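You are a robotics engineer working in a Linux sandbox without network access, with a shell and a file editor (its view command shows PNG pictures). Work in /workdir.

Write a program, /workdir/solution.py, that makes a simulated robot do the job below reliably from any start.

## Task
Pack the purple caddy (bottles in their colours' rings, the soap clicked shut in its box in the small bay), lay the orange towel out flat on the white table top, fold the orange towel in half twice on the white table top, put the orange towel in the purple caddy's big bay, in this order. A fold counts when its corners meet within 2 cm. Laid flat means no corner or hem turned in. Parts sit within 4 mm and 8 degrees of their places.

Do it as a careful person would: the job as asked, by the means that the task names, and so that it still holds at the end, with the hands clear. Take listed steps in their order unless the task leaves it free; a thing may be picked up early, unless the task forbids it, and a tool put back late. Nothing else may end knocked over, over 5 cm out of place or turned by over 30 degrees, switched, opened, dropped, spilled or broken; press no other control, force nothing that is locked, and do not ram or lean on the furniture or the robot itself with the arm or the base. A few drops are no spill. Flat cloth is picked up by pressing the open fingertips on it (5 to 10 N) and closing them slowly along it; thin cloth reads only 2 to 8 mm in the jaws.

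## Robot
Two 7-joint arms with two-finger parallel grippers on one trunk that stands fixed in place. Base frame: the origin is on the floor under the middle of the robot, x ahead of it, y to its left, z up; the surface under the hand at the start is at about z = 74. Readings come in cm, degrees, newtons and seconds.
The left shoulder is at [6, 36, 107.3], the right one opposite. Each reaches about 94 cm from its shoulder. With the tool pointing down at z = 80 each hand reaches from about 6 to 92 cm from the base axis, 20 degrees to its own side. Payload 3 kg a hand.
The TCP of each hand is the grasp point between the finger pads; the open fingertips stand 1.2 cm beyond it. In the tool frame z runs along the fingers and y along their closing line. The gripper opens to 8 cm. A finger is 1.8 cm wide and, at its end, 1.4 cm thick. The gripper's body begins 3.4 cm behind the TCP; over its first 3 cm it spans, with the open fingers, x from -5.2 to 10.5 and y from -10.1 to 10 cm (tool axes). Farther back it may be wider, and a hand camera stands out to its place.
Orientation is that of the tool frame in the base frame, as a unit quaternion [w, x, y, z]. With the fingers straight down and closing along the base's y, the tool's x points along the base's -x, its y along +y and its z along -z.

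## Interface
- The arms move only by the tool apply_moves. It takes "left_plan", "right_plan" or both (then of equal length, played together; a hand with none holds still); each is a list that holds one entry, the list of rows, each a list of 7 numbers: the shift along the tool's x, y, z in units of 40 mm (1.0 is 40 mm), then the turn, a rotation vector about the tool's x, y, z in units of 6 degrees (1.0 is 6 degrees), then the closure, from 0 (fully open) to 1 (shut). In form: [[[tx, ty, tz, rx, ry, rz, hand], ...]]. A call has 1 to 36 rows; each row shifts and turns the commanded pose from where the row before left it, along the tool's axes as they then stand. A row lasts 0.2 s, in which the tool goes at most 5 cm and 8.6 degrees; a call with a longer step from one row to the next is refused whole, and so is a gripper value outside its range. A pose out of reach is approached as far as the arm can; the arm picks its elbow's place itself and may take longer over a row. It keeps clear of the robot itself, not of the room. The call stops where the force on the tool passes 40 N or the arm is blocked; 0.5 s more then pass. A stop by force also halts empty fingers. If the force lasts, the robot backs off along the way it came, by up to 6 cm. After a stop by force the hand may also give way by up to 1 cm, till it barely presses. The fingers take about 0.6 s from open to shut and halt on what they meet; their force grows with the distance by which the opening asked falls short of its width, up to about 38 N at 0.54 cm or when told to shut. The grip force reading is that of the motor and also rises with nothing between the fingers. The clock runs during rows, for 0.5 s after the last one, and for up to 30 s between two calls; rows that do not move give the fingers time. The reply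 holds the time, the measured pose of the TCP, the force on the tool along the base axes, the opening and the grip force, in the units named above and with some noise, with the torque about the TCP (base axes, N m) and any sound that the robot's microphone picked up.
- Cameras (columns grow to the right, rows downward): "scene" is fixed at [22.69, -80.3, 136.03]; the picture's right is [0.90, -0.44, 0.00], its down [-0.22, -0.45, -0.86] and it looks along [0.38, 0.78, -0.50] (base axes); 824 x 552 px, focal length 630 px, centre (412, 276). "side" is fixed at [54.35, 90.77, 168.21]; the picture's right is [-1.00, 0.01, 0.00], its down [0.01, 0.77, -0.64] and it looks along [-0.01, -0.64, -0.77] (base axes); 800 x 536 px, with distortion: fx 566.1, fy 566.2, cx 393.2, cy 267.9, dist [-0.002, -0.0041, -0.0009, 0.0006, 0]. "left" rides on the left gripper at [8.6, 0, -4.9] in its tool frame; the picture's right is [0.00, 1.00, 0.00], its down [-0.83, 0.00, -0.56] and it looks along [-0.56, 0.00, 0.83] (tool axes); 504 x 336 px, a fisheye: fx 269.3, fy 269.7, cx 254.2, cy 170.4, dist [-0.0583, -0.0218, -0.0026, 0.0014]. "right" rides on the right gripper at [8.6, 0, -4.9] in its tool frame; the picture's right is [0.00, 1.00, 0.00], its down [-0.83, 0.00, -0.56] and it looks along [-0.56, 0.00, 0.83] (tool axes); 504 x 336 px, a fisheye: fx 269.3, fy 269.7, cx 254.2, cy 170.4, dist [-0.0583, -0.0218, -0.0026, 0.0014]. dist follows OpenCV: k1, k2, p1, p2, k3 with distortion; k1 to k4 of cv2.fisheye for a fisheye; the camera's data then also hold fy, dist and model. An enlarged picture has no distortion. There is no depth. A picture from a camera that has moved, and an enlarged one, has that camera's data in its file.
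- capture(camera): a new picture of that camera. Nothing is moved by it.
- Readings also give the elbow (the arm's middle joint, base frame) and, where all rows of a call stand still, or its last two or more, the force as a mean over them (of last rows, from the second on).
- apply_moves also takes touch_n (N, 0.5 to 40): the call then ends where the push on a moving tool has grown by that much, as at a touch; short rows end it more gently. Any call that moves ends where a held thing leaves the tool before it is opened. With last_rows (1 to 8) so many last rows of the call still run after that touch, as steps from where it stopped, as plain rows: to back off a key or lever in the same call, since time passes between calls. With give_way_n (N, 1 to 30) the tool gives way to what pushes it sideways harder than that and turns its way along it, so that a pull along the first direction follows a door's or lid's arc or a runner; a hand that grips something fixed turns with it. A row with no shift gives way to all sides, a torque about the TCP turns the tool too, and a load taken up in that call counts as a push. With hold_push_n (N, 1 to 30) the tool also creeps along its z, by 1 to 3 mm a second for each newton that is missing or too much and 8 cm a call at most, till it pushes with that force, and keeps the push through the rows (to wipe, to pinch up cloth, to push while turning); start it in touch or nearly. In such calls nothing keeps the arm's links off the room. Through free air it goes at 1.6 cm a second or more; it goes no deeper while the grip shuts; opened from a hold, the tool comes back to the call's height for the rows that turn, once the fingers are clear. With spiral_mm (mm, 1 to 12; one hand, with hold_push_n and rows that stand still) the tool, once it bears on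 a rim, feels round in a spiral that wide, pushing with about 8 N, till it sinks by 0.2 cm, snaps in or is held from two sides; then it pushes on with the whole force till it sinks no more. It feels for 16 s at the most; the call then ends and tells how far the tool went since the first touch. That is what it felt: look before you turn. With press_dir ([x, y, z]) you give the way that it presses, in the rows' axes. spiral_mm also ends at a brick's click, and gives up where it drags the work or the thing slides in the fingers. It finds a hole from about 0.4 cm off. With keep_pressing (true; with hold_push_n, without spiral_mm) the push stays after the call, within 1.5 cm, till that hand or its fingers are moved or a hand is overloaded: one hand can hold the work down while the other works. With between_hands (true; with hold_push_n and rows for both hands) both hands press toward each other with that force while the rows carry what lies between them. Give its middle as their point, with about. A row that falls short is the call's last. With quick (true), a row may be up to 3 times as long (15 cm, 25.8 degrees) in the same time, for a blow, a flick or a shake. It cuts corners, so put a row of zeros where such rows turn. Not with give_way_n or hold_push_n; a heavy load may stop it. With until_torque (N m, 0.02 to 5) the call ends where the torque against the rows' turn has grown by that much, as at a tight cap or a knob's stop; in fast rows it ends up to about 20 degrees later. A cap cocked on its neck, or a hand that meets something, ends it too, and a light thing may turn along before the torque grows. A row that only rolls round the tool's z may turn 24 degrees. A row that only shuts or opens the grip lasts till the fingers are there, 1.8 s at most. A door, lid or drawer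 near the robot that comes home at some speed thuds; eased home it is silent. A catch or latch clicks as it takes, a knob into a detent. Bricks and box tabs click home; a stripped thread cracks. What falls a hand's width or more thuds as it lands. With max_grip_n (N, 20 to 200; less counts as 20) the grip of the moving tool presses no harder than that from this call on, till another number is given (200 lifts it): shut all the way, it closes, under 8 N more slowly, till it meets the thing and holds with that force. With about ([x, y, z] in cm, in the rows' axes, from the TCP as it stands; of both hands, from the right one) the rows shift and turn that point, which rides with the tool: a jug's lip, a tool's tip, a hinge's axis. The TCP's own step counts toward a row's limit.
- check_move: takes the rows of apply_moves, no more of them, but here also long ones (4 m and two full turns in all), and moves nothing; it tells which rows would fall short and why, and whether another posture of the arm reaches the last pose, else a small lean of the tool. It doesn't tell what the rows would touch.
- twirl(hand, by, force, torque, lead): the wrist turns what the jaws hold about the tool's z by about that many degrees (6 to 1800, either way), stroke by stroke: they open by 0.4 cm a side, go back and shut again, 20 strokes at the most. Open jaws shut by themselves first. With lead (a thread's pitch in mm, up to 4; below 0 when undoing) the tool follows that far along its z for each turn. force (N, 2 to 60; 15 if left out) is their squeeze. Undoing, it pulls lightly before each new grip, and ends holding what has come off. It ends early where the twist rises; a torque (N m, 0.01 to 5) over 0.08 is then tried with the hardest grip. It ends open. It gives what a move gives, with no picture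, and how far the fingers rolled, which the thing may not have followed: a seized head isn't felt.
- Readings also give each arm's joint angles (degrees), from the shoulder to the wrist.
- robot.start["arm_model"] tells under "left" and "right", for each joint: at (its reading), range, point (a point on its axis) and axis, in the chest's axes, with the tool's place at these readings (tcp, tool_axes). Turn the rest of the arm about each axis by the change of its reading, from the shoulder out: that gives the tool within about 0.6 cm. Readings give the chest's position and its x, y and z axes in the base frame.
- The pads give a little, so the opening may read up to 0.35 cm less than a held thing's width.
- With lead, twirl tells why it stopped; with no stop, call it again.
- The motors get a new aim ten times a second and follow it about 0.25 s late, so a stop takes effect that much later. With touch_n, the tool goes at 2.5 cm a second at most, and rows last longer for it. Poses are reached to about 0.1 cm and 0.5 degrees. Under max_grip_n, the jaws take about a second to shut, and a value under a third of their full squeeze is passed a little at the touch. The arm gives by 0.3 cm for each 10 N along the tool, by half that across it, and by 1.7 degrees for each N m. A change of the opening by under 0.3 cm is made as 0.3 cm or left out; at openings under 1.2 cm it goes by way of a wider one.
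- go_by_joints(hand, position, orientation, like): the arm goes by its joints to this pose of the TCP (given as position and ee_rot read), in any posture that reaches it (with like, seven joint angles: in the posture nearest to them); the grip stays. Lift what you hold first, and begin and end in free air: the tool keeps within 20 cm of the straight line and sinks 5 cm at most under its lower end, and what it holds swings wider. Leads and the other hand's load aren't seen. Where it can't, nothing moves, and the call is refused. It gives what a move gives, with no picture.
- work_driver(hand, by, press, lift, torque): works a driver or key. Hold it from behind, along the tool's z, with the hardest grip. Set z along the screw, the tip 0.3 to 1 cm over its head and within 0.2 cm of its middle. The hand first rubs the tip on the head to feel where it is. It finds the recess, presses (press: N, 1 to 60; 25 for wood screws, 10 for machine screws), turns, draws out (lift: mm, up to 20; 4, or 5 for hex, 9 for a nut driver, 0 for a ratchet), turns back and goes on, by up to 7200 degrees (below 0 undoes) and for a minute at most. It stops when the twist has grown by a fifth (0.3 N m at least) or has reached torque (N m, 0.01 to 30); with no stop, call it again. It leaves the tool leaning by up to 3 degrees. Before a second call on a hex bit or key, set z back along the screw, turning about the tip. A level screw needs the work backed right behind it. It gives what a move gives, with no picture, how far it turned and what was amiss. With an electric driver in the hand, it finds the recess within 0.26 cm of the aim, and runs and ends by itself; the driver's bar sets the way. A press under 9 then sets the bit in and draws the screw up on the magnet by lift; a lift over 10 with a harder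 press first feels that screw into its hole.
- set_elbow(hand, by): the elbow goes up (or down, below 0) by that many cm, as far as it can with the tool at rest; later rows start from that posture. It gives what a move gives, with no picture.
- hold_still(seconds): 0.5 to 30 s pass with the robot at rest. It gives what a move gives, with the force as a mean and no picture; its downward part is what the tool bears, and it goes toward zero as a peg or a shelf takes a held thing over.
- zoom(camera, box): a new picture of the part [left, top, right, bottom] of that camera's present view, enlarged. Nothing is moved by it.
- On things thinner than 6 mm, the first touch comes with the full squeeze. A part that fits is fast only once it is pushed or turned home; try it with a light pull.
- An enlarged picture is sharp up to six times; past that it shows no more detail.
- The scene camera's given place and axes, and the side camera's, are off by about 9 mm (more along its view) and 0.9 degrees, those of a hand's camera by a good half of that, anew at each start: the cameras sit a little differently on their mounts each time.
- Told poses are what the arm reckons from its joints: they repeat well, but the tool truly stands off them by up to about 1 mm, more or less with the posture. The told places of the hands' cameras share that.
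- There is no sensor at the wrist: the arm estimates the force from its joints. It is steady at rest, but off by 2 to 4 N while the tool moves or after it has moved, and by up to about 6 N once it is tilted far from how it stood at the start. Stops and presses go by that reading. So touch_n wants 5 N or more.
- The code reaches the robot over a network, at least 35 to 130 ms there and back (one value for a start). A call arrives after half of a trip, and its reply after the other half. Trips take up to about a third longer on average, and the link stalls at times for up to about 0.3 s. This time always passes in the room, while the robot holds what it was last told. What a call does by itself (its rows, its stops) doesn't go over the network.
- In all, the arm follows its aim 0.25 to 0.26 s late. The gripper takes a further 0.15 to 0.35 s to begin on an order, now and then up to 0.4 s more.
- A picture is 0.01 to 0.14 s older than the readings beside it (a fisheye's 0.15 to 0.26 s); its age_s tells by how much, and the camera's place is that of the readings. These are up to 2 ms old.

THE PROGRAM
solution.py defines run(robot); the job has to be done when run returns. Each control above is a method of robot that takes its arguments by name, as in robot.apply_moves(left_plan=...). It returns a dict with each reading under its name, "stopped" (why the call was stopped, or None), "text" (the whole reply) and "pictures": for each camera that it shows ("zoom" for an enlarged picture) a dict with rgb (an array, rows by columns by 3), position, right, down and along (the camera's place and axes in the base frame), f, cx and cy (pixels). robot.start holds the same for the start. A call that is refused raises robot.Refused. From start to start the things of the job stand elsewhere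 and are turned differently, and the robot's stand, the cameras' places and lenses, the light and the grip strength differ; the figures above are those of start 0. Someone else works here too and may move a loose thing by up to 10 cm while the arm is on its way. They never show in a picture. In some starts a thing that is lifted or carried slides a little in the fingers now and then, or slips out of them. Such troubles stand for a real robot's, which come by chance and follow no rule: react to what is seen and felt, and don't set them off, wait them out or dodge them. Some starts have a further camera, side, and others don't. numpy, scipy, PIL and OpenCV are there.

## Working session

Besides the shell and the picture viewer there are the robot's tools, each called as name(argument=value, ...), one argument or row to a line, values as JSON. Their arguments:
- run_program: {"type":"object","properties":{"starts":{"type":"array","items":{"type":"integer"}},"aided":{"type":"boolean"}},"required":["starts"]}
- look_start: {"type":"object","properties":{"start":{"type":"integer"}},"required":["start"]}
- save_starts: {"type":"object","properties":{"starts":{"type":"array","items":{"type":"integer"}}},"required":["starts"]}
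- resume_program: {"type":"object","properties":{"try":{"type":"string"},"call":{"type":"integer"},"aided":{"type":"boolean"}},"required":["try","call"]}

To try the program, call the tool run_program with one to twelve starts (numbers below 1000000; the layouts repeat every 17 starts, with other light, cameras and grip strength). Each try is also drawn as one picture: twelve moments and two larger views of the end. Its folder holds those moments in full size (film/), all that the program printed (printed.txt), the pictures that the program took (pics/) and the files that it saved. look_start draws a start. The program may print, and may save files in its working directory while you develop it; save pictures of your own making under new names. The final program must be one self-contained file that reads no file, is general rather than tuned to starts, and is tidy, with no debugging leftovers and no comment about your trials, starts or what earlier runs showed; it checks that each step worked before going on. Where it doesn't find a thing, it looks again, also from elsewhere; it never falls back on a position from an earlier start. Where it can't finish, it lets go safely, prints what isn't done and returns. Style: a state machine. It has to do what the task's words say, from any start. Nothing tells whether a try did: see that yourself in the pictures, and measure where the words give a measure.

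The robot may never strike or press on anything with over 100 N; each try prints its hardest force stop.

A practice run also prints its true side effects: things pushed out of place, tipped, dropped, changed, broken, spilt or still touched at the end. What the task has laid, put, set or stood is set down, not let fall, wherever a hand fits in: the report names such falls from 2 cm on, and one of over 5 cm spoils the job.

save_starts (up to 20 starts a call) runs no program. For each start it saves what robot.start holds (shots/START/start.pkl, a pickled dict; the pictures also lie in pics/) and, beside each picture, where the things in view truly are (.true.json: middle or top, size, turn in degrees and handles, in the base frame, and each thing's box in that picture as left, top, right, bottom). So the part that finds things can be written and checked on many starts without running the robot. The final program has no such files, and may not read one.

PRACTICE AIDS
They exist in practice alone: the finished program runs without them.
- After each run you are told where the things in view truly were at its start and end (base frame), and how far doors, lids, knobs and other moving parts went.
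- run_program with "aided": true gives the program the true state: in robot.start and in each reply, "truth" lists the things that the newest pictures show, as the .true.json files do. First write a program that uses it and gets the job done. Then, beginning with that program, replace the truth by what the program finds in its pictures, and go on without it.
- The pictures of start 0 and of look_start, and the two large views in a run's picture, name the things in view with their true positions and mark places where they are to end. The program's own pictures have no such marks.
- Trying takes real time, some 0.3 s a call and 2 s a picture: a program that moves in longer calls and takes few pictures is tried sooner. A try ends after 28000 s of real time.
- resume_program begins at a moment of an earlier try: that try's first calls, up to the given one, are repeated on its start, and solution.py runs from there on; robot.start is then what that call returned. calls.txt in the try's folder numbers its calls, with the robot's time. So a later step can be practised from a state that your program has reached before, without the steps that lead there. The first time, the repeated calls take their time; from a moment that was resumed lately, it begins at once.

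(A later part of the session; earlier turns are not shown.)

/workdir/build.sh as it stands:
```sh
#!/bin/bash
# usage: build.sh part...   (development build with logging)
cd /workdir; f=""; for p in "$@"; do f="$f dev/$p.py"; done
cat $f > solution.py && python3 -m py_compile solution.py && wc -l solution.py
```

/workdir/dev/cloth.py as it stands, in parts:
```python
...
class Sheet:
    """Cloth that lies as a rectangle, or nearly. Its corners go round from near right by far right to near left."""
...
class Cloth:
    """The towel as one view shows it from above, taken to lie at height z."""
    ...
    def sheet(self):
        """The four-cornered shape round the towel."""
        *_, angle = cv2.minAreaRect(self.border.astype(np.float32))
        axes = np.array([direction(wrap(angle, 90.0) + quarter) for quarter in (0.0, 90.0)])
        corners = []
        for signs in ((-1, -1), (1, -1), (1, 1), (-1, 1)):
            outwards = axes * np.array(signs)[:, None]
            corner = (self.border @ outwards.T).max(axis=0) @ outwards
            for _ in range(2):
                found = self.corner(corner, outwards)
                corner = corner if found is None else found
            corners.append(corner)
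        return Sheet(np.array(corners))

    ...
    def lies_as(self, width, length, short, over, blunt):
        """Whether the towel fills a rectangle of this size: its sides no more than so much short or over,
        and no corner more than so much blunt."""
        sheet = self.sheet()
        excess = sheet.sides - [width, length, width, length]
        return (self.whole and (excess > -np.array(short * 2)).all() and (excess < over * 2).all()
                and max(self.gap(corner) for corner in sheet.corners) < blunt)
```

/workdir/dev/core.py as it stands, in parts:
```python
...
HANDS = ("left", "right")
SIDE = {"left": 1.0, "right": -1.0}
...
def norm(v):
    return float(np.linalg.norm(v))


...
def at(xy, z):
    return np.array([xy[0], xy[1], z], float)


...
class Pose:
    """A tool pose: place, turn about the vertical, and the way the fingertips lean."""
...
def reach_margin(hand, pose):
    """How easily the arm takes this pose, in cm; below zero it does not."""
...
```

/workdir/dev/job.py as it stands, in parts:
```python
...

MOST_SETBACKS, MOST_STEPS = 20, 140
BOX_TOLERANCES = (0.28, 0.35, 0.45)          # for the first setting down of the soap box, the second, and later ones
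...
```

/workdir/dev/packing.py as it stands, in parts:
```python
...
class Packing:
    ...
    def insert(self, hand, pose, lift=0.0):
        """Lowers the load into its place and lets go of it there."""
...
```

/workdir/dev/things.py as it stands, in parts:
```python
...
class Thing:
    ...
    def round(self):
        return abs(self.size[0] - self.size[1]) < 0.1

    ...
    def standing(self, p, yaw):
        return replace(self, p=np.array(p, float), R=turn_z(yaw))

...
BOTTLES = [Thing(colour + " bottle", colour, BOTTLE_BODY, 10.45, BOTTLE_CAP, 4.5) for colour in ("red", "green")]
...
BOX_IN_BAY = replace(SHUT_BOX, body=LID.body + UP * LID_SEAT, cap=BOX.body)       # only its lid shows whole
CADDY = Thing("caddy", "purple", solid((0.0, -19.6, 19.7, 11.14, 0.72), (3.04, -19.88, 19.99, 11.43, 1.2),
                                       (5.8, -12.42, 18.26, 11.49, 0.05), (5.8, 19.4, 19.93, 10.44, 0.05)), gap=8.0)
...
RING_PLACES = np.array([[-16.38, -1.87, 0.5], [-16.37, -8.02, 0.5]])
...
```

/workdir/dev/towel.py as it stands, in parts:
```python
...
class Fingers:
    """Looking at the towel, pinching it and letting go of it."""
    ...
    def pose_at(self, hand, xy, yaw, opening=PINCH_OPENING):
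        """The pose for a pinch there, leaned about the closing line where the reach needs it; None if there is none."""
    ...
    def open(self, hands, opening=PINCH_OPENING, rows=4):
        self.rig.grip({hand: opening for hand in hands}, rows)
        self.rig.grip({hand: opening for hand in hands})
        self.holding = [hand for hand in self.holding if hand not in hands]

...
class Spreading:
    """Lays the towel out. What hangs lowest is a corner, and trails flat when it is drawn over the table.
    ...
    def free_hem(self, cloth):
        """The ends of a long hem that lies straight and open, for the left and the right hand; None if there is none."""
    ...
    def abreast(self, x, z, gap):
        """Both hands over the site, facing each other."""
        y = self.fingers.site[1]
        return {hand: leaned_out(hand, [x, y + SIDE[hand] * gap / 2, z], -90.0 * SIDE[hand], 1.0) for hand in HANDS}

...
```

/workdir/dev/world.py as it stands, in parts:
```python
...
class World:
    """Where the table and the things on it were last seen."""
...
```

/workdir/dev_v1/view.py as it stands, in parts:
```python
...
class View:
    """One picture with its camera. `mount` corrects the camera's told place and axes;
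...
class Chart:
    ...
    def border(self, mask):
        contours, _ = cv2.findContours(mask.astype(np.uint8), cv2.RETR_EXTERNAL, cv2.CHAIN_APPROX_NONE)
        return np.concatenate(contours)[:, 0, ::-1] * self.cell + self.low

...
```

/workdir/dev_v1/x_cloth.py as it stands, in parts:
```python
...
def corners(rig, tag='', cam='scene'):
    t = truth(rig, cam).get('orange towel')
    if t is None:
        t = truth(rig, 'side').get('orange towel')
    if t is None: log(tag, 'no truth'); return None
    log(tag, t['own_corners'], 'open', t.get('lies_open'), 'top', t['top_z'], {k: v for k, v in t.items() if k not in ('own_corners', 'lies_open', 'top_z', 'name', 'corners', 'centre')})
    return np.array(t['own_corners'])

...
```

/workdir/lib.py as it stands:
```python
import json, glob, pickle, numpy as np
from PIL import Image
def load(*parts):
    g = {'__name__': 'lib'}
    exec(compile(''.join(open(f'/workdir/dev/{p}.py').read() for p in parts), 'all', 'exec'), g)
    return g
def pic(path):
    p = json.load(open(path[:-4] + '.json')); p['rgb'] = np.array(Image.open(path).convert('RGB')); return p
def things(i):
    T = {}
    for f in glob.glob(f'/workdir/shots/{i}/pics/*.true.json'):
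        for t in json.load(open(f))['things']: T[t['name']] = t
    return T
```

```bash
cd /workdir; cat > /tmp/t10.py <<'EOF'
import sys,re,glob,os,json,time,pickle; sys.path.insert(0,'/workdir')
from lib import *
g=load('core','view','things','plan','world','hands','survey','packing','cloth','towel','dbg'); globals().update(g)
LAY=[(58,-20),(58,-40),(53,-35),(73,-45),(68,-30),(63,-25),(63,-35),(58,-25),(48,-50),(53,-30),(48,-40)]
os.chdir('/tmp'); g['_LOG']=sys.stdout
def world(C):
    W=World(); C=np.array(C,float); W.caddy=CADDY.standing([*C,74],0.); W.rings=dict(red=RING_PLACES[0],green=RING_PLACES[1])
    W.packed={b.name:b for b in BOTTLES+[BOX_IN_BAY]}; W.low=C+[-24.5,-13.5]; W.high=C+[45,78.5]; return W
def d(h,q): return None if q is None else (round(norm(q.lean)), round(reach_margin(h,q),1))
for C in LAY:
    W=world(C); F=Fingers(None,W,None); S=Spreading(None,W,F); s=F.site
    print(C,s,'draw',[d(h,q) for h,q in S.abreast(s[0]+27.3,75.6,40.6).items()],'fold1',[d(h,F.pose_at(h,s+[24.8,19.5*SIDE[h]],-90*SIDE[h])) for h in HANDS],
      'fold2',d('left',F.pose_at('left',s+[9.5,20],0)),round(reach_margin('left',Pose(at(s+[9.5,-21],80),0)),1),'stow',d('right',F.pose_at('right',s+[9.5,-8],90,8)),
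      'far hem',[d(h,F.pose_at(h,s+[24.5,19.7*SIDE[h]],-135*SIDE[h])) for h in HANDS],'near hem',[d(h,F.pose_at(h,s+[2.8,19.7*SIDE[h]],-45*SIDE[h])) for h in HANDS])
for st_,n in ((6,16),(8,9),(10,18)):
    D=f'/workdir/runs/040_start{st_}'; m,lo,hi,cp,cy,rings=pickle.load(open(D+'/world.pkl','rb'))
    W=world(cp[:2]); W.low,W.high=lo,hi; F=Fingers(None,W,None); S=Spreading(None,W,F)
    for f in sorted(glob.glob(D+'/pics/*_[lr]*.png')):
        p=pic(f)
        if p['position'][2]<118: continue
        h='left' if 'left' in f[-12:] else 'right'
        c=Cloth(View(p,m[h],8.0),lo,hi)
        if c.share>0.7:
            hem=S.free_hem(c); print(st_,f[-14:],round(c.share,2),c.lies_as(27.3,45,[8.,8.],[3.,3.],3.0),hem and [t.p for t in hem.values()])
EOF
python3 /tmp/t10.py
```

```text
(58, -20) [41.         25.99478612] draw [(0, np.float64(13.8)), (0, np.float64(3.4))] fold1 [(0, np.float64(13.0)), (0, np.float64(5.0))] fold2 (0, np.float64(8.1)) 10.6 stow (0, np.float64(8.3)) far hem [(0, np.float64(12.9)), (0, np.float64(5.4))] near hem [(0, np.float64(6.1)), (0, 9.9)]
(58, -40) [41.          5.99478612] draw [(0, np.float64(13.8)), (0, np.float64(12.3))] fold1 [(0, np.float64(13.0)), (0, np.float64(14.1))] fold2 (0, np.float64(8.1)) 9.6 stow (0, np.float64(11.5)) far hem [(0, np.float64(12.9)), (0, np.float64(13.9))] near hem [(0, np.float64(6.1)), (0, np.float64(7.6))]
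(53, -35) [41.         10.99478612] draw [(0, np.float64(13.6)), (0, np.float64(10.5))] fold1 [(0, np.float64(12.8)), (0, np.float64(12.4))] fold2 (0, np.float64(7.9)) 11.0 stow (0, np.float64(12.5)) far hem [(0, np.float64(12.7)), (0, np.float64(12.8))] near hem [(0, np.float64(5.8)), (0, np.float64(8.5))]
(73, -45) [52.5         0.99478612] draw [(0, np.float64(3.1)), (0, np.float64(2.7))] fold1 [(0, np.float64(5.4)), (0, np.float64(5.0))] fold2 (0, np.float64(12.1)) -0.2 stow (0, np.float64(13.8)) far hem [(0, np.float64(5.7)), (0, np.float64(5.3))] near hem [(0, np.float64(10.1)), (0, np.float64(10.3))]
(68, -30) [47.5        15.99478612] draw [(0, np.float64(9.5)), (0, np.float64(2.7))] fold1 [(0, np.float64(12.0)), (0, np.float64(4.5))] fold2 (0, np.float64(9.9)) 13.5 stow (0, np.float64(10.9)) far hem [(0, np.float64(12.3)), (0, np.float64(4.9))] near hem [(0, np.float64(7.7)), (0, np.float64(11.1))]
(63, -25) [42.5        20.99478612] draw [(0, np.float64(14.1)), (0, np.float64(4.8))] fold1 [(0, np.float64(13.3)), (0, np.float64(6.5))] fold2 (0, np.float64(8.4)) 12.0 stow (0, 10.6) far hem [(0, np.float64(13.2)), (0, np.float64(6.8))] near hem [(0, np.float64(6.2)), (0, np.float64(10.9))]
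(63, -35) [42.5        10.99478612] draw [(0, np.float64(14.1)), (0, np.float64(9.1))] fold1 [(0, np.float64(13.3)), (0, np.float64(11.1))] fold2 (0, np.float64(8.4)) 11.5 stow (0, np.float64(12.9)) far hem [(0, np.float64(13.2)), (0, np.float64(11.4))] near hem [(0, np.float64(6.3)), (0, np.float64(8.9))]
(58, -25) [41.         20.99478612] draw [(0, np.float64(13.6)), (0, np.float64(6.1))] fold1 [(0, np.float64(12.8)), (0, np.float64(7.7))] fold2 (0, np.float64(7.9)) 11.6 stow (0, 10.1) far hem [(0, np.float64(12.7)), (0, np.float64(8.1))] near hem [(0, np.float64(5.8)), (0, np.float64(10.5))]
(48, -50) [41.         -4.00521388] draw [(0, np.float64(12.9)), (0, np.float64(13.9))] fold1 [(0, np.float64(13.8)), (0, np.float64(13.1))] fold2 (0, np.float64(9.2)) 3.5 stow (0, np.float64(9.7)) far hem [(0, np.float64(13.7)), (0, np.float64(13.0))] near hem [(0, np.float64(7.3)), (0, np.float64(6.3))]
(53, -30) [41.         15.99478612] draw [(0, np.float64(13.5)), (0, np.float64(8.4))] fold1 [(0, np.float64(12.7)), (0, np.float64(10.2))] fold2 (0, np.float64(7.8)) 12.7 stow (0, 11.7) far hem [(0, np.float64(12.6)), (0, np.float64(10.6))] near hem [(0, np.float64(5.7)), (0, np.float64(9.5))]
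(48, -40) [41.          5.99478612] draw [(0, np.float64(13.8)), (0, np.float64(12.3))] fold1 [(0, np.float64(13.0)), (0, np.float64(14.1))] fold2 (0, np.float64(8.1)) 9.6 stow (0, np.float64(11.5)) far hem [(0, np.float64(12.9)), (0, np.float64(13.9))] near hem [(0, np.float64(6.1)), (0, np.float64(7.6))]
6 s/327_left.png 0.88 True None
6 /329_right.png 0.9 True None
8 s/281_left.png 0.84 True [array([62.76877715, 33.66511611]), array([ 68.56877715, -11.13488389])]
8 /283_right.png 0.85 True [array([62.96877715, 34.06511611]), array([ 68.36877715, -10.53488389])]
10 s/338_left.png 0.82 False [array([66.71784199, 19.94243853]), array([ 60.11784199, -24.65756147])]
10 /340_right.png 0.82 False [array([66.31784199, 20.14243853]), array([ 60.11784199, -24.25756147])]
```

```bash
cd /workdir; python3 - <<'EOF'
p='/workdir/dev/cloth.py'; s=open(p).read()
old=s[s.index("            corner = (self.border @ outwards.T).max(axis=0) @ outwards"):s.index("        return Sheet(np.array(corners))")]
new='''            corner = self.border[np.argmax(self.border @ outwards.sum(axis=0))]
            for _ in range(2):
                found = self.corner(corner, outwards)
                corner = corner if found is None else found
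            corners.append(corner)
'''
s=s.replace(old,new)
open(p,'w').write(s)
EOF
sed -i 's/print(st_,f\[-14:\],round(c.share,2),/print(st_,f[-14:],round(c.share,2),c.sheet().sides.round(1),[round(c.gap(q),1) for q in c.sheet().corners],/' /tmp/t10.py; python3 /tmp/t10.py | tail -6;  ./build.sh core view things plan world hands survey packing cloth towel dbg job
```

```text
6 s/327_left.png 0.88 [26.  43.2 24.8 42.9] [1.2, 0.6, 2.2, 1.7] True None
6 /329_right.png 0.9 [26.  43.9 24.8 42.9] [1.3, 0.6, 2.4, 1.7] True None
8 s/281_left.png 0.84 [26.2 44.9 21.4 39.6] [1.0, 0.3, 0.7, 0.2] True [array([62.76877715, 33.66511611]), array([ 68.56877715, -11.13488389])]
8 /283_right.png 0.85 [26.6 44.1 22.3 39.6] [0.5, 0.8, 0.7, 1.4] True [array([62.96877715, 34.06511611]), array([ 68.36877715, -10.53488389])]
10 s/338_left.png 0.82 [20.5 43.9 26.8 41. ] [1.3, 1.5, 0.4, 0.5] True [array([66.71784199, 19.94243853]), array([ 60.11784199, -24.65756147])]
10 /340_right.png 0.82 [20.5 44.3 27.  39.9] [1.2, 1.5, 0.7, 0.5] True [array([66.31784199, 20.14243853]), array([ 60.11784199, -24.25756147])]
2231 solution.py
```

```bash
cd /workdir; sed -i 's/^MOST_SETBACKS, MOST_STEPS = 20, 140$/MOST_SETBACKS, MOST_STEPS = 20, 140\nMOST_SETBACKS, MOST_STEPS = 8, 40  # DBG/' dev/job.py; ./build.sh core view things plan world hands survey packing cloth towel dbg job
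```

```text
2232 solution.py
```

run_program(
  starts=[0,3,6,8,10,15,1,7],
  aided=true,
)

```text
start 0: the program ran to its end; ended at 632 s after 299 calls; force stops 0; side effects: bc towel is still touched; picture: runs/041_start0/film.png
truly, at the start (base frame, cm): soap box middle [48.9, 44.8, 75.8], turned 101.0 degrees; soap bar middle [59.1, 49.7, 75.7], turned 12.0 degrees; shampoo bottle middle [39.5, 53.9, 79.5], turned -143.0 degrees; rinse bottle middle [40.2, 32.2, 79.5], turned 154.0 degrees; soap box lid middle [60.2, 36.6, 75.3], turned 179.0 degrees; orange towel middle [62.9, 10.8, 76.5], its own corners [[58.4, 23.5, 75.6], [63.6, 11.7, 74.3], [70.8, -1.9, 74.3], [59.1, 18.1, 79.2]], 24% lying open; white table top top [68.5, 12.5, 74.0], turned -90.0 degrees; purple caddy's big bay top [61.4, -20.0, 74.5], turned -90.0 degrees; bath caddy middle [58.0, -20.0, 76.9], turned -90.0 degrees
truly, at the end (base frame, cm): soap box middle [41.6, -13.7, 76.3], turned 90.0 degrees; soap bar middle [41.6, -13.6, 77.4], turned -90.0 degrees; shampoo bottle middle [41.6, -21.7, 80.0], turned 39.0 degrees; rinse bottle middle [41.6, -28.0, 80.0], turned 103.0 degrees; soap box lid middle [41.6, -13.7, 78.9], turned 90.0 degrees; orange towel middle [48.0, 23.2, 77.6], its own corners [[57.5, 34.2, 81.7], [44.9, 23.1, 74.6], [43.2, 15.1, 74.6], [51.9, 22.2, 74.3]], 22% lying open; white table top top [68.5, 12.5, 74.0], turned -90.0 degrees; purple caddy's big bay top [61.4, -20.0, 74.5], turned -90.0 degrees; bath caddy middle [58.0, -20.0, 76.9], turned -90.0 degrees
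truly, parts that move: floor fan vanes turns from 0 (shut) to 180 (open) degrees: 0 at the start, 0 to 0 on the way, 0 at the end
SPREAD: the right hand did not get to [40.1 17.3 93. ]: None
SPREAD: the right hand did not get to [40.2 17.7 93. ]: None
SPREAD: the right hand did not get to [39.7 18.4 93. ]: None
SPREAD: the right hand did not get to [39.4 18.6 93. ]: None
SPREAD: the right hand did not get to [39.7 18.2 93. ]: None
SPREAD: the right hand did not get to [39.7 18.6 93. ]: None
SPREAD: the right hand did not get to [39.6 18.5 93. ]: None
SPREAD: the right hand did not get to [39.7 18.4 93. ]: None
SPREAD: the right hand did not get to [39.8 18.6 93. ]: None
not done

start 3: the program ran to its end; ended at 1145 s after 528 calls; force stops 0; side effects: bc towel is still touched; picture: runs/041_start3/film.png
truly, at the start (base frame, cm): soap box middle [73.4, 23.1, 75.8], turned -35.0 degrees; soap bar middle [58.6, 8.7, 75.7], turned -72.0 degrees; shampoo bottle middle [54.7, 26.7, 79.5], turned -95.0 degrees; rinse bottle middle [56.0, 16.6, 79.5], turned 175.0 degrees; soap box lid middle [85.7, 10.8, 75.3], turned 31.0 degrees; orange towel middle [78.3, -13.0, 76.5], its own corners [[72.3, -1.7, 76.2], [79.3, -12.3, 74.3], [87.0, -24.9, 74.3], [73.7, -5.2, 78.3]], 23% lying open; purple caddy's big bay top [76.4, -45.0, 74.5], turned -90.0 degrees; bath caddy middle [73.0, -45.0, 76.9], turned -90.0 degrees
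truly, at the end (base frame, cm): soap box middle [56.6, -38.8, 76.3], turned 90.0 degrees; soap bar middle [56.5, -39.0, 77.4], turned 90.0 degrees; shampoo bottle middle [56.7, -46.8, 80.0], turned -163.0 degrees; rinse bottle middle [56.6, -53.0, 80.0], turned 110.0 degrees; soap box lid middle [56.6, -38.8, 78.9], turned -90.0 degrees; orange towel middle [68.3, -16.3, 76.9], its own corners [[72.8, -23.6, 74.3], [80.0, -34.8, 90.0], [63.6, -12.4, 74.3], [54.2, 4.4, 76.1]], 54% lying open; white table top top [83.5, -12.5, 74.0], turned -90.0 degrees; purple caddy's big bay top [76.4, -45.0, 74.5], turned -90.0 degrees; bath caddy middle [73.0, -45.0, 76.9], turned -90.0 degrees
truly, parts that move: floor fan vanes turns from 0 (shut) to 180 (open) degrees: 0 at the start, 0 to 0 on the way, 0 at the end
SPREAD: the left hand did not get to [56.6 -1.3 93. ]: None
SPREAD: the right hand has no hold of the towel
REGAIN_TOWEL: the right hand did not get to [53.3 -7.9 93. ]: stopped in row 3 (right hand): the held thing left the tool; the commanded pose is now the measured one
not done

start 6: the program ran to its end; ended at 823 s after 403 calls; force stops 0; side effects: none; picture: runs/041_start6/film.png
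truly, at the start (base frame, cm): soap box middle [67.6, 23.7, 75.8], turned -76.0 degrees; soap bar middle [82.2, 33.5, 75.7], turned -1.0 degrees; shampoo bottle middle [75.3, 25.9, 79.5], turned 147.0 degrees; rinse bottle middle [52.7, 39.6, 79.5], turned -130.0 degrees; soap box lid middle [58.0, 23.7, 75.3], turned -180.0 degrees; orange towel middle [62.5, 0.9, 76.4], its own corners [[56.3, 12.2, 75.8], [63.2, 1.4, 74.3], [71.8, -10.8, 74.4], [57.4, 8.7, 78.6]], 24% lying open; white table top top [78.5, 2.5, 74.0], turned -90.0 degrees; purple caddy's big bay top [71.4, -30.0, 74.5], turned -90.0 degrees; bath caddy middle [68.0, -30.0, 76.9], turned -90.0 degrees
truly, at the end (base frame, cm): soap box middle [51.5, -23.6, 76.3], turned -90.0 degrees; soap bar middle [51.5, -23.7, 77.4], turned -90.0 degrees; shampoo bottle middle [51.7, -31.8, 80.0], turned 135.0 degrees; rinse bottle middle [51.7, -38.1, 80.0], turned 150.0 degrees; soap box lid middle [51.5, -23.6, 78.9], turned 90.0 degrees; orange towel middle [70.8, -26.7, 76.6], its own corners [[60.4, -22.3, 76.6], [59.0, -23.1, 75.8], [60.8, -22.5, 75.5], [62.2, -23.8, 74.7]], 22% lying open; white table top top [78.5, 2.5, 74.0], turned -90.0 degrees; purple caddy's big bay top [71.4, -30.0, 74.5], turned -90.0 degrees; bath caddy middle [68.0, -30.0, 76.9], turned -90.0 degrees
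truly, parts that move: floor fan vanes turns from 0 (shut) to 180 (open) degrees: 0 at the start, 0 to 0 on the way, 0 at the end
done

start 8: the program ran to its end; ended at 1216 s after 561 calls; force stops 0; side effects: none; picture: runs/041_start8/film.png
truly, at the start (base frame, cm): soap box middle [47.4, 31.8, 75.8], turned -178.0 degrees; soap bar middle [65.4, 31.4, 75.7], turned 62.0 degrees; shampoo bottle middle [41.7, 23.7, 79.5], turned -35.0 degrees; rinse bottle middle [74.3, 21.0, 79.5], turned -52.0 degrees; soap box lid middle [59.6, 20.2, 75.3], turned 133.0 degrees; orange towel middle [57.5, -3.5, 76.6], its own corners [[57.6, 10.0, 74.8], [58.8, -2.9, 74.3], [61.7, -17.4, 74.5], [50.7, -0.8, 74.3]], 23% lying open; white table top top [73.5, -2.5, 74.0], turned -90.0 degrees; purple caddy's big bay top [66.4, -35.0, 74.5], turned -90.0 degrees; bath caddy middle [63.0, -35.0, 76.9], turned -90.0 degrees; floor fan vanes middle [73.8, 66.9, 99.0], turned to 0.0 degrees (shut 0.0, open 180.0)
truly, at the end (base frame, cm): soap box middle [46.8, -28.8, 76.3], turned 90.0 degrees; soap bar middle [46.6, -28.8, 77.4], turned 90.0 degrees; shampoo bottle middle [46.7, -36.8, 80.0], turned -100.0 degrees; rinse bottle middle [46.5, -43.2, 80.0], turned -128.0 degrees; soap box lid middle [46.8, -28.8, 78.9], turned 90.0 degrees; orange towel middle [51.5, 11.2, 74.6], its own corners [[45.3, -11.7, 74.9], [45.4, -11.4, 74.3], [45.5, 34.4, 74.3], [45.0, 33.1, 74.7]], 52% lying open; white table top top [73.5, -2.5, 74.0], turned -90.0 degrees; purple caddy's big bay top [66.4, -35.0, 74.5], turned -90.0 degrees; bath caddy middle [63.0, -35.0, 76.9], turned -90.0 degrees
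truly, parts that move: floor fan vanes turns from 0 (shut) to 180 (open) degrees: 0 at the start, 0 to 0 on the way, 0 at the end
SPREAD: the left hand has no hold of the towel
not done

start 10: the program ran to its end; ended at 709 s after 354 calls; force stops 0; side effects: none; picture: runs/041_start10/film.png
truly, at the start (base frame, cm): soap box middle [36.3, 16.4, 75.8], turned 89.0 degrees; soap bar middle [48.9, 10.4, 75.7], turned -120.0 degrees; shampoo bottle middle [27.6, 19.6, 79.5], turned 165.0 degrees; rinse bottle middle [61.0, 9.2, 79.5], turned -73.0 degrees; soap box lid middle [33.1, 4.7, 75.3], turned -167.0 degrees; orange towel middle [50.8, -20.5, 76.6], its own corners [[43.9, -11.3, 74.8], [51.8, -19.5, 74.3], [60.9, -31.7, 74.3], [45.8, -13.0, 78.8]], 22% lying open; white table top top [58.5, -17.5, 74.0], turned -90.0 degrees; purple caddy's big bay top [51.4, -50.0, 74.5], turned -90.0 degrees; bath caddy middle [48.0, -50.0, 76.9], turned -90.0 degrees; floor fan vanes middle [58.8, 51.9, 99.0], turned to 0.0 degrees (shut 0.0, open 180.0)
truly, at the end (base frame, cm): soap box middle [31.6, -43.8, 76.3], turned -90.0 degrees; soap bar middle [31.5, -43.8, 77.4], turned 90.0 degrees; shampoo bottle middle [31.7, -51.7, 80.0], turned 156.0 degrees; rinse bottle middle [31.5, -58.2, 80.0], turned -152.0 degrees; soap box lid middle [31.6, -43.8, 78.9], turned 90.0 degrees; orange towel middle [51.4, -47.8, 76.2], its own corners [[40.1, -43.2, 75.5], [41.2, -42.4, 76.4], [41.8, -41.6, 74.8], [41.5, -42.7, 75.4]], 23% lying open; white table top top [58.5, -17.5, 74.0], turned -90.0 degrees; purple caddy's big bay top [51.4, -50.0, 74.5], turned -90.0 degrees; floor fan vanes middle [58.8, 51.9, 99.0], turned to 0.0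 degrees (shut 0.0, open 180.0); bath caddy middle [48.0, -50.0, 76.9], turned -90.0 degrees
truly, parts that move: floor fan vanes turns from 0 (shut) to 180 (open) degrees: 0 at the start, 0 to 0 on the way, 0 at the end
SMOOTH: the towel is not where it was
done

start 15: the program ran to its end; ended at 1280 s after 554 calls; force stops 0; side effects: bc towel is still touched; picture: runs/041_start15/film.png
truly, at the start (base frame, cm): soap box middle [51.3, 28.7, 75.8], turned -12.0 degrees; soap bar middle [67.0, 23.4, 75.7], turned 162.0 degrees; shampoo bottle middle [27.6, 28.4, 79.5], turned 68.0 degrees; rinse bottle middle [29.6, 18.4, 79.5], turned -133.0 degrees; soap box lid middle [57.6, 16.2, 75.3], turned -97.0 degrees; orange towel middle [46.7, -7.3, 76.3], its own corners [[46.5, 5.0, 75.7], [47.6, -6.4, 74.3], [49.7, -22.5, 75.0], [46.2, 2.1, 77.8]], 25% lying open; white table top top [58.5, -7.5, 74.0], turned -90.0 degrees; purple caddy's big bay top [51.4, -40.0, 74.5], turned -90.0 degrees; floor fan vanes middle [58.8, 61.8, 99.0], turned to 0.0 degrees (shut 0.0, open 180.0); bath caddy middle [48.0, -40.0, 76.9], turned -90.0 degrees
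truly, at the end (base frame, cm): soap box middle [31.8, -33.8, 76.3], turned 90.0 degrees; soap bar middle [31.9, -34.1, 77.4], turned -90.0 degrees; shampoo bottle middle [31.8, -41.8, 80.0], turned 80.0 degrees; rinse bottle middle [31.8, -48.2, 80.0], turned -156.0 degrees; soap box lid middle [31.8, -33.8, 78.9], turned 90.0 degrees; orange towel middle [58.8, 12.1, 77.4], its own corners [[69.5, 29.2, 89.1], [60.8, 19.6, 75.3], [50.7, -12.1, 74.8], [49.4, 13.9, 74.3]], 34% lying open; white table top top [58.5, -7.5, 74.0], turned -90.0 degrees; purple caddy's big bay top [51.5, -40.0, 74.5], turned -90.0 degrees; bath caddy middle [48.1, -40.0, 76.9], turned -90.0 degrees; floor fan vanes middle [58.8, 61.8, 99.0], turned to 0.0 degrees (shut 0.0, open 180.0)
truly, parts that move: floor fan vanes turns from 0 (shut) to 180 (open) degrees: 0 at the start, 0 to 0 on the way, 0 at the end
SPREAD: the right hand has no hold of the towel
not done

start 1: the program ran to its end; ended at 1255 s after 553 calls; force stops 0; side effects: bc towel is still touched; picture: runs/041_start1/film.png
truly, at the start (base frame, cm): soap box middle [63.3, 25.2, 75.8], turned 122.0 degrees; soap bar middle [78.8, 27.1, 75.7], turned 25.0 degrees; shampoo bottle middle [42.2, 25.0, 79.5], turned 119.0 degrees; rinse bottle middle [53.7, 26.7, 79.5], turned -72.0 degrees; soap box lid middle [44.3, 13.5, 75.3], turned 47.0 degrees; orange towel middle [59.1, -8.5, 76.2], its own corners [[54.5, 3.9, 74.4], [60.7, -8.2, 74.3], [68.2, -21.4, 74.4], [54.5, -0.7, 77.3]], 26% lying open; white table top top [68.5, -7.5, 74.0], turned -90.0 degrees; purple caddy's big bay top [61.4, -40.0, 74.5], turned -90.0 degrees; bath caddy middle [58.0, -40.0, 76.9], turned -90.0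 degrees; floor fan vanes middle [68.8, 61.9, 99.0], turned to 0.0 degrees (shut 0.0, open 180.0)
truly, at the end (base frame, cm): soap box middle [41.6, -33.9, 76.3], turned 90.0 degrees; soap bar middle [41.7, -33.7, 77.4], turned -89.0 degrees; shampoo bottle middle [41.5, -41.9, 80.0], turned 65.0 degrees; rinse bottle middle [41.6, -48.0, 80.0], turned -98.0 degrees; soap box lid middle [41.6, -33.9, 78.9], turned 90.0 degrees; orange towel middle [54.9, 8.5, 77.2], its own corners [[42.0, -11.8, 74.5], [52.2, 5.5, 74.3], [67.7, 27.4, 89.4], [67.4, 19.1, 74.6]], 45% lying open; white table top top [68.5, -7.5, 74.0], turned -90.0 degrees; purple caddy's big bay top [61.4, -40.0, 74.5], turned -90.0 degrees; bath caddy middle [58.0, -40.0, 76.9], turned -90.0 degrees; floor fan vanes middle [68.8, 61.9, 99.0], turned to 0.0 degrees (shut 0.0, open 180.0)
truly, parts that move: floor fan vanes turns from 0 (shut) to 180 (open) degrees: 0 at the start, 0 to 0 on the way, 0 at the end
not done

start 7: the program ran to its end; ended at 618 s after 296 calls; force stops 0; side effects: bc towel is still touched; picture: runs/041_start7/film.png
truly, at the start (base frame, cm): soap box middle [57.4, 41.7, 75.8], turned 176.0 degrees; soap bar middle [45.6, 30.6, 75.7], turned 112.0 degrees; shampoo bottle middle [78.8, 31.9, 79.5], turned 22.0 degrees; rinse bottle middle [48.1, 41.6, 79.5], turned -152.0 degrees; soap box lid middle [66.5, 29.2, 75.3], turned -180.0 degrees; orange towel middle [64.8, 7.5, 76.5], its own corners [[63.0, 19.5, 75.7], [66.1, 8.2, 74.4], [68.5, -7.4, 74.4], [56.9, 11.0, 74.9]], 23% lying open; white table top top [73.5, 7.5, 74.0], turned -90.0 degrees; purple caddy's big bay top [66.4, -25.0, 74.5], turned -90.0 degrees; bath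 caddy middle [63.0, -25.0, 76.9], turned -90.0 degrees
truly, at the end (base frame, cm): soap box middle [46.5, -18.7, 76.3], turned 90.0 degrees; soap bar middle [46.4, -18.6, 77.4], turned 91.0 degrees; shampoo bottle middle [46.5, -26.8, 80.0], turned -39.0 degrees; rinse bottle middle [46.5, -33.1, 80.0], turned 149.0 degrees; soap box lid middle [46.5, -18.7, 78.9], turned 90.0 degrees; orange towel middle [49.7, 18.6, 77.9], its own corners [[59.8, 26.9, 82.4], [56.6, 20.8, 74.9], [42.5, 12.5, 74.3], [56.4, 15.1, 74.3]], 21% lying open; white table top top [73.5, 7.5, 74.0], turned -90.0 degrees; purple caddy's big bay top [66.4, -25.0, 74.5], turned -90.0 degrees; bath caddy middle [63.0, -25.0, 76.9], turned -90.0 degrees
truly, parts that move: floor fan vanes turns from 0 (shut) to 180 (open) degrees: 0 at the start, 0 to 0 on the way, 0 at the end
SPREAD: the right hand did not get to [43.4 11.4 93. ]: None
SPREAD: the right hand did not get to [43.3 10.6 93. ]: None
SPREAD: the right hand did not get to [43.  10.6 93. ]: None
SPREAD: the right hand did not get to [43.1 10.2 93. ]: None
SPREAD: the right hand did not get to [43.4 10.4 93. ]: None
SPREAD: the right hand did not get to [43.  10.5 93. ]: None
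SPREAD: the right hand did not get to [43.1 10.2 93. ]: None
SPREAD: the right hand did not get to [43.  10.2 93. ]: None
SPREAD: the right hand did not get to [43.1 10.2 93. ]: None
not done
```

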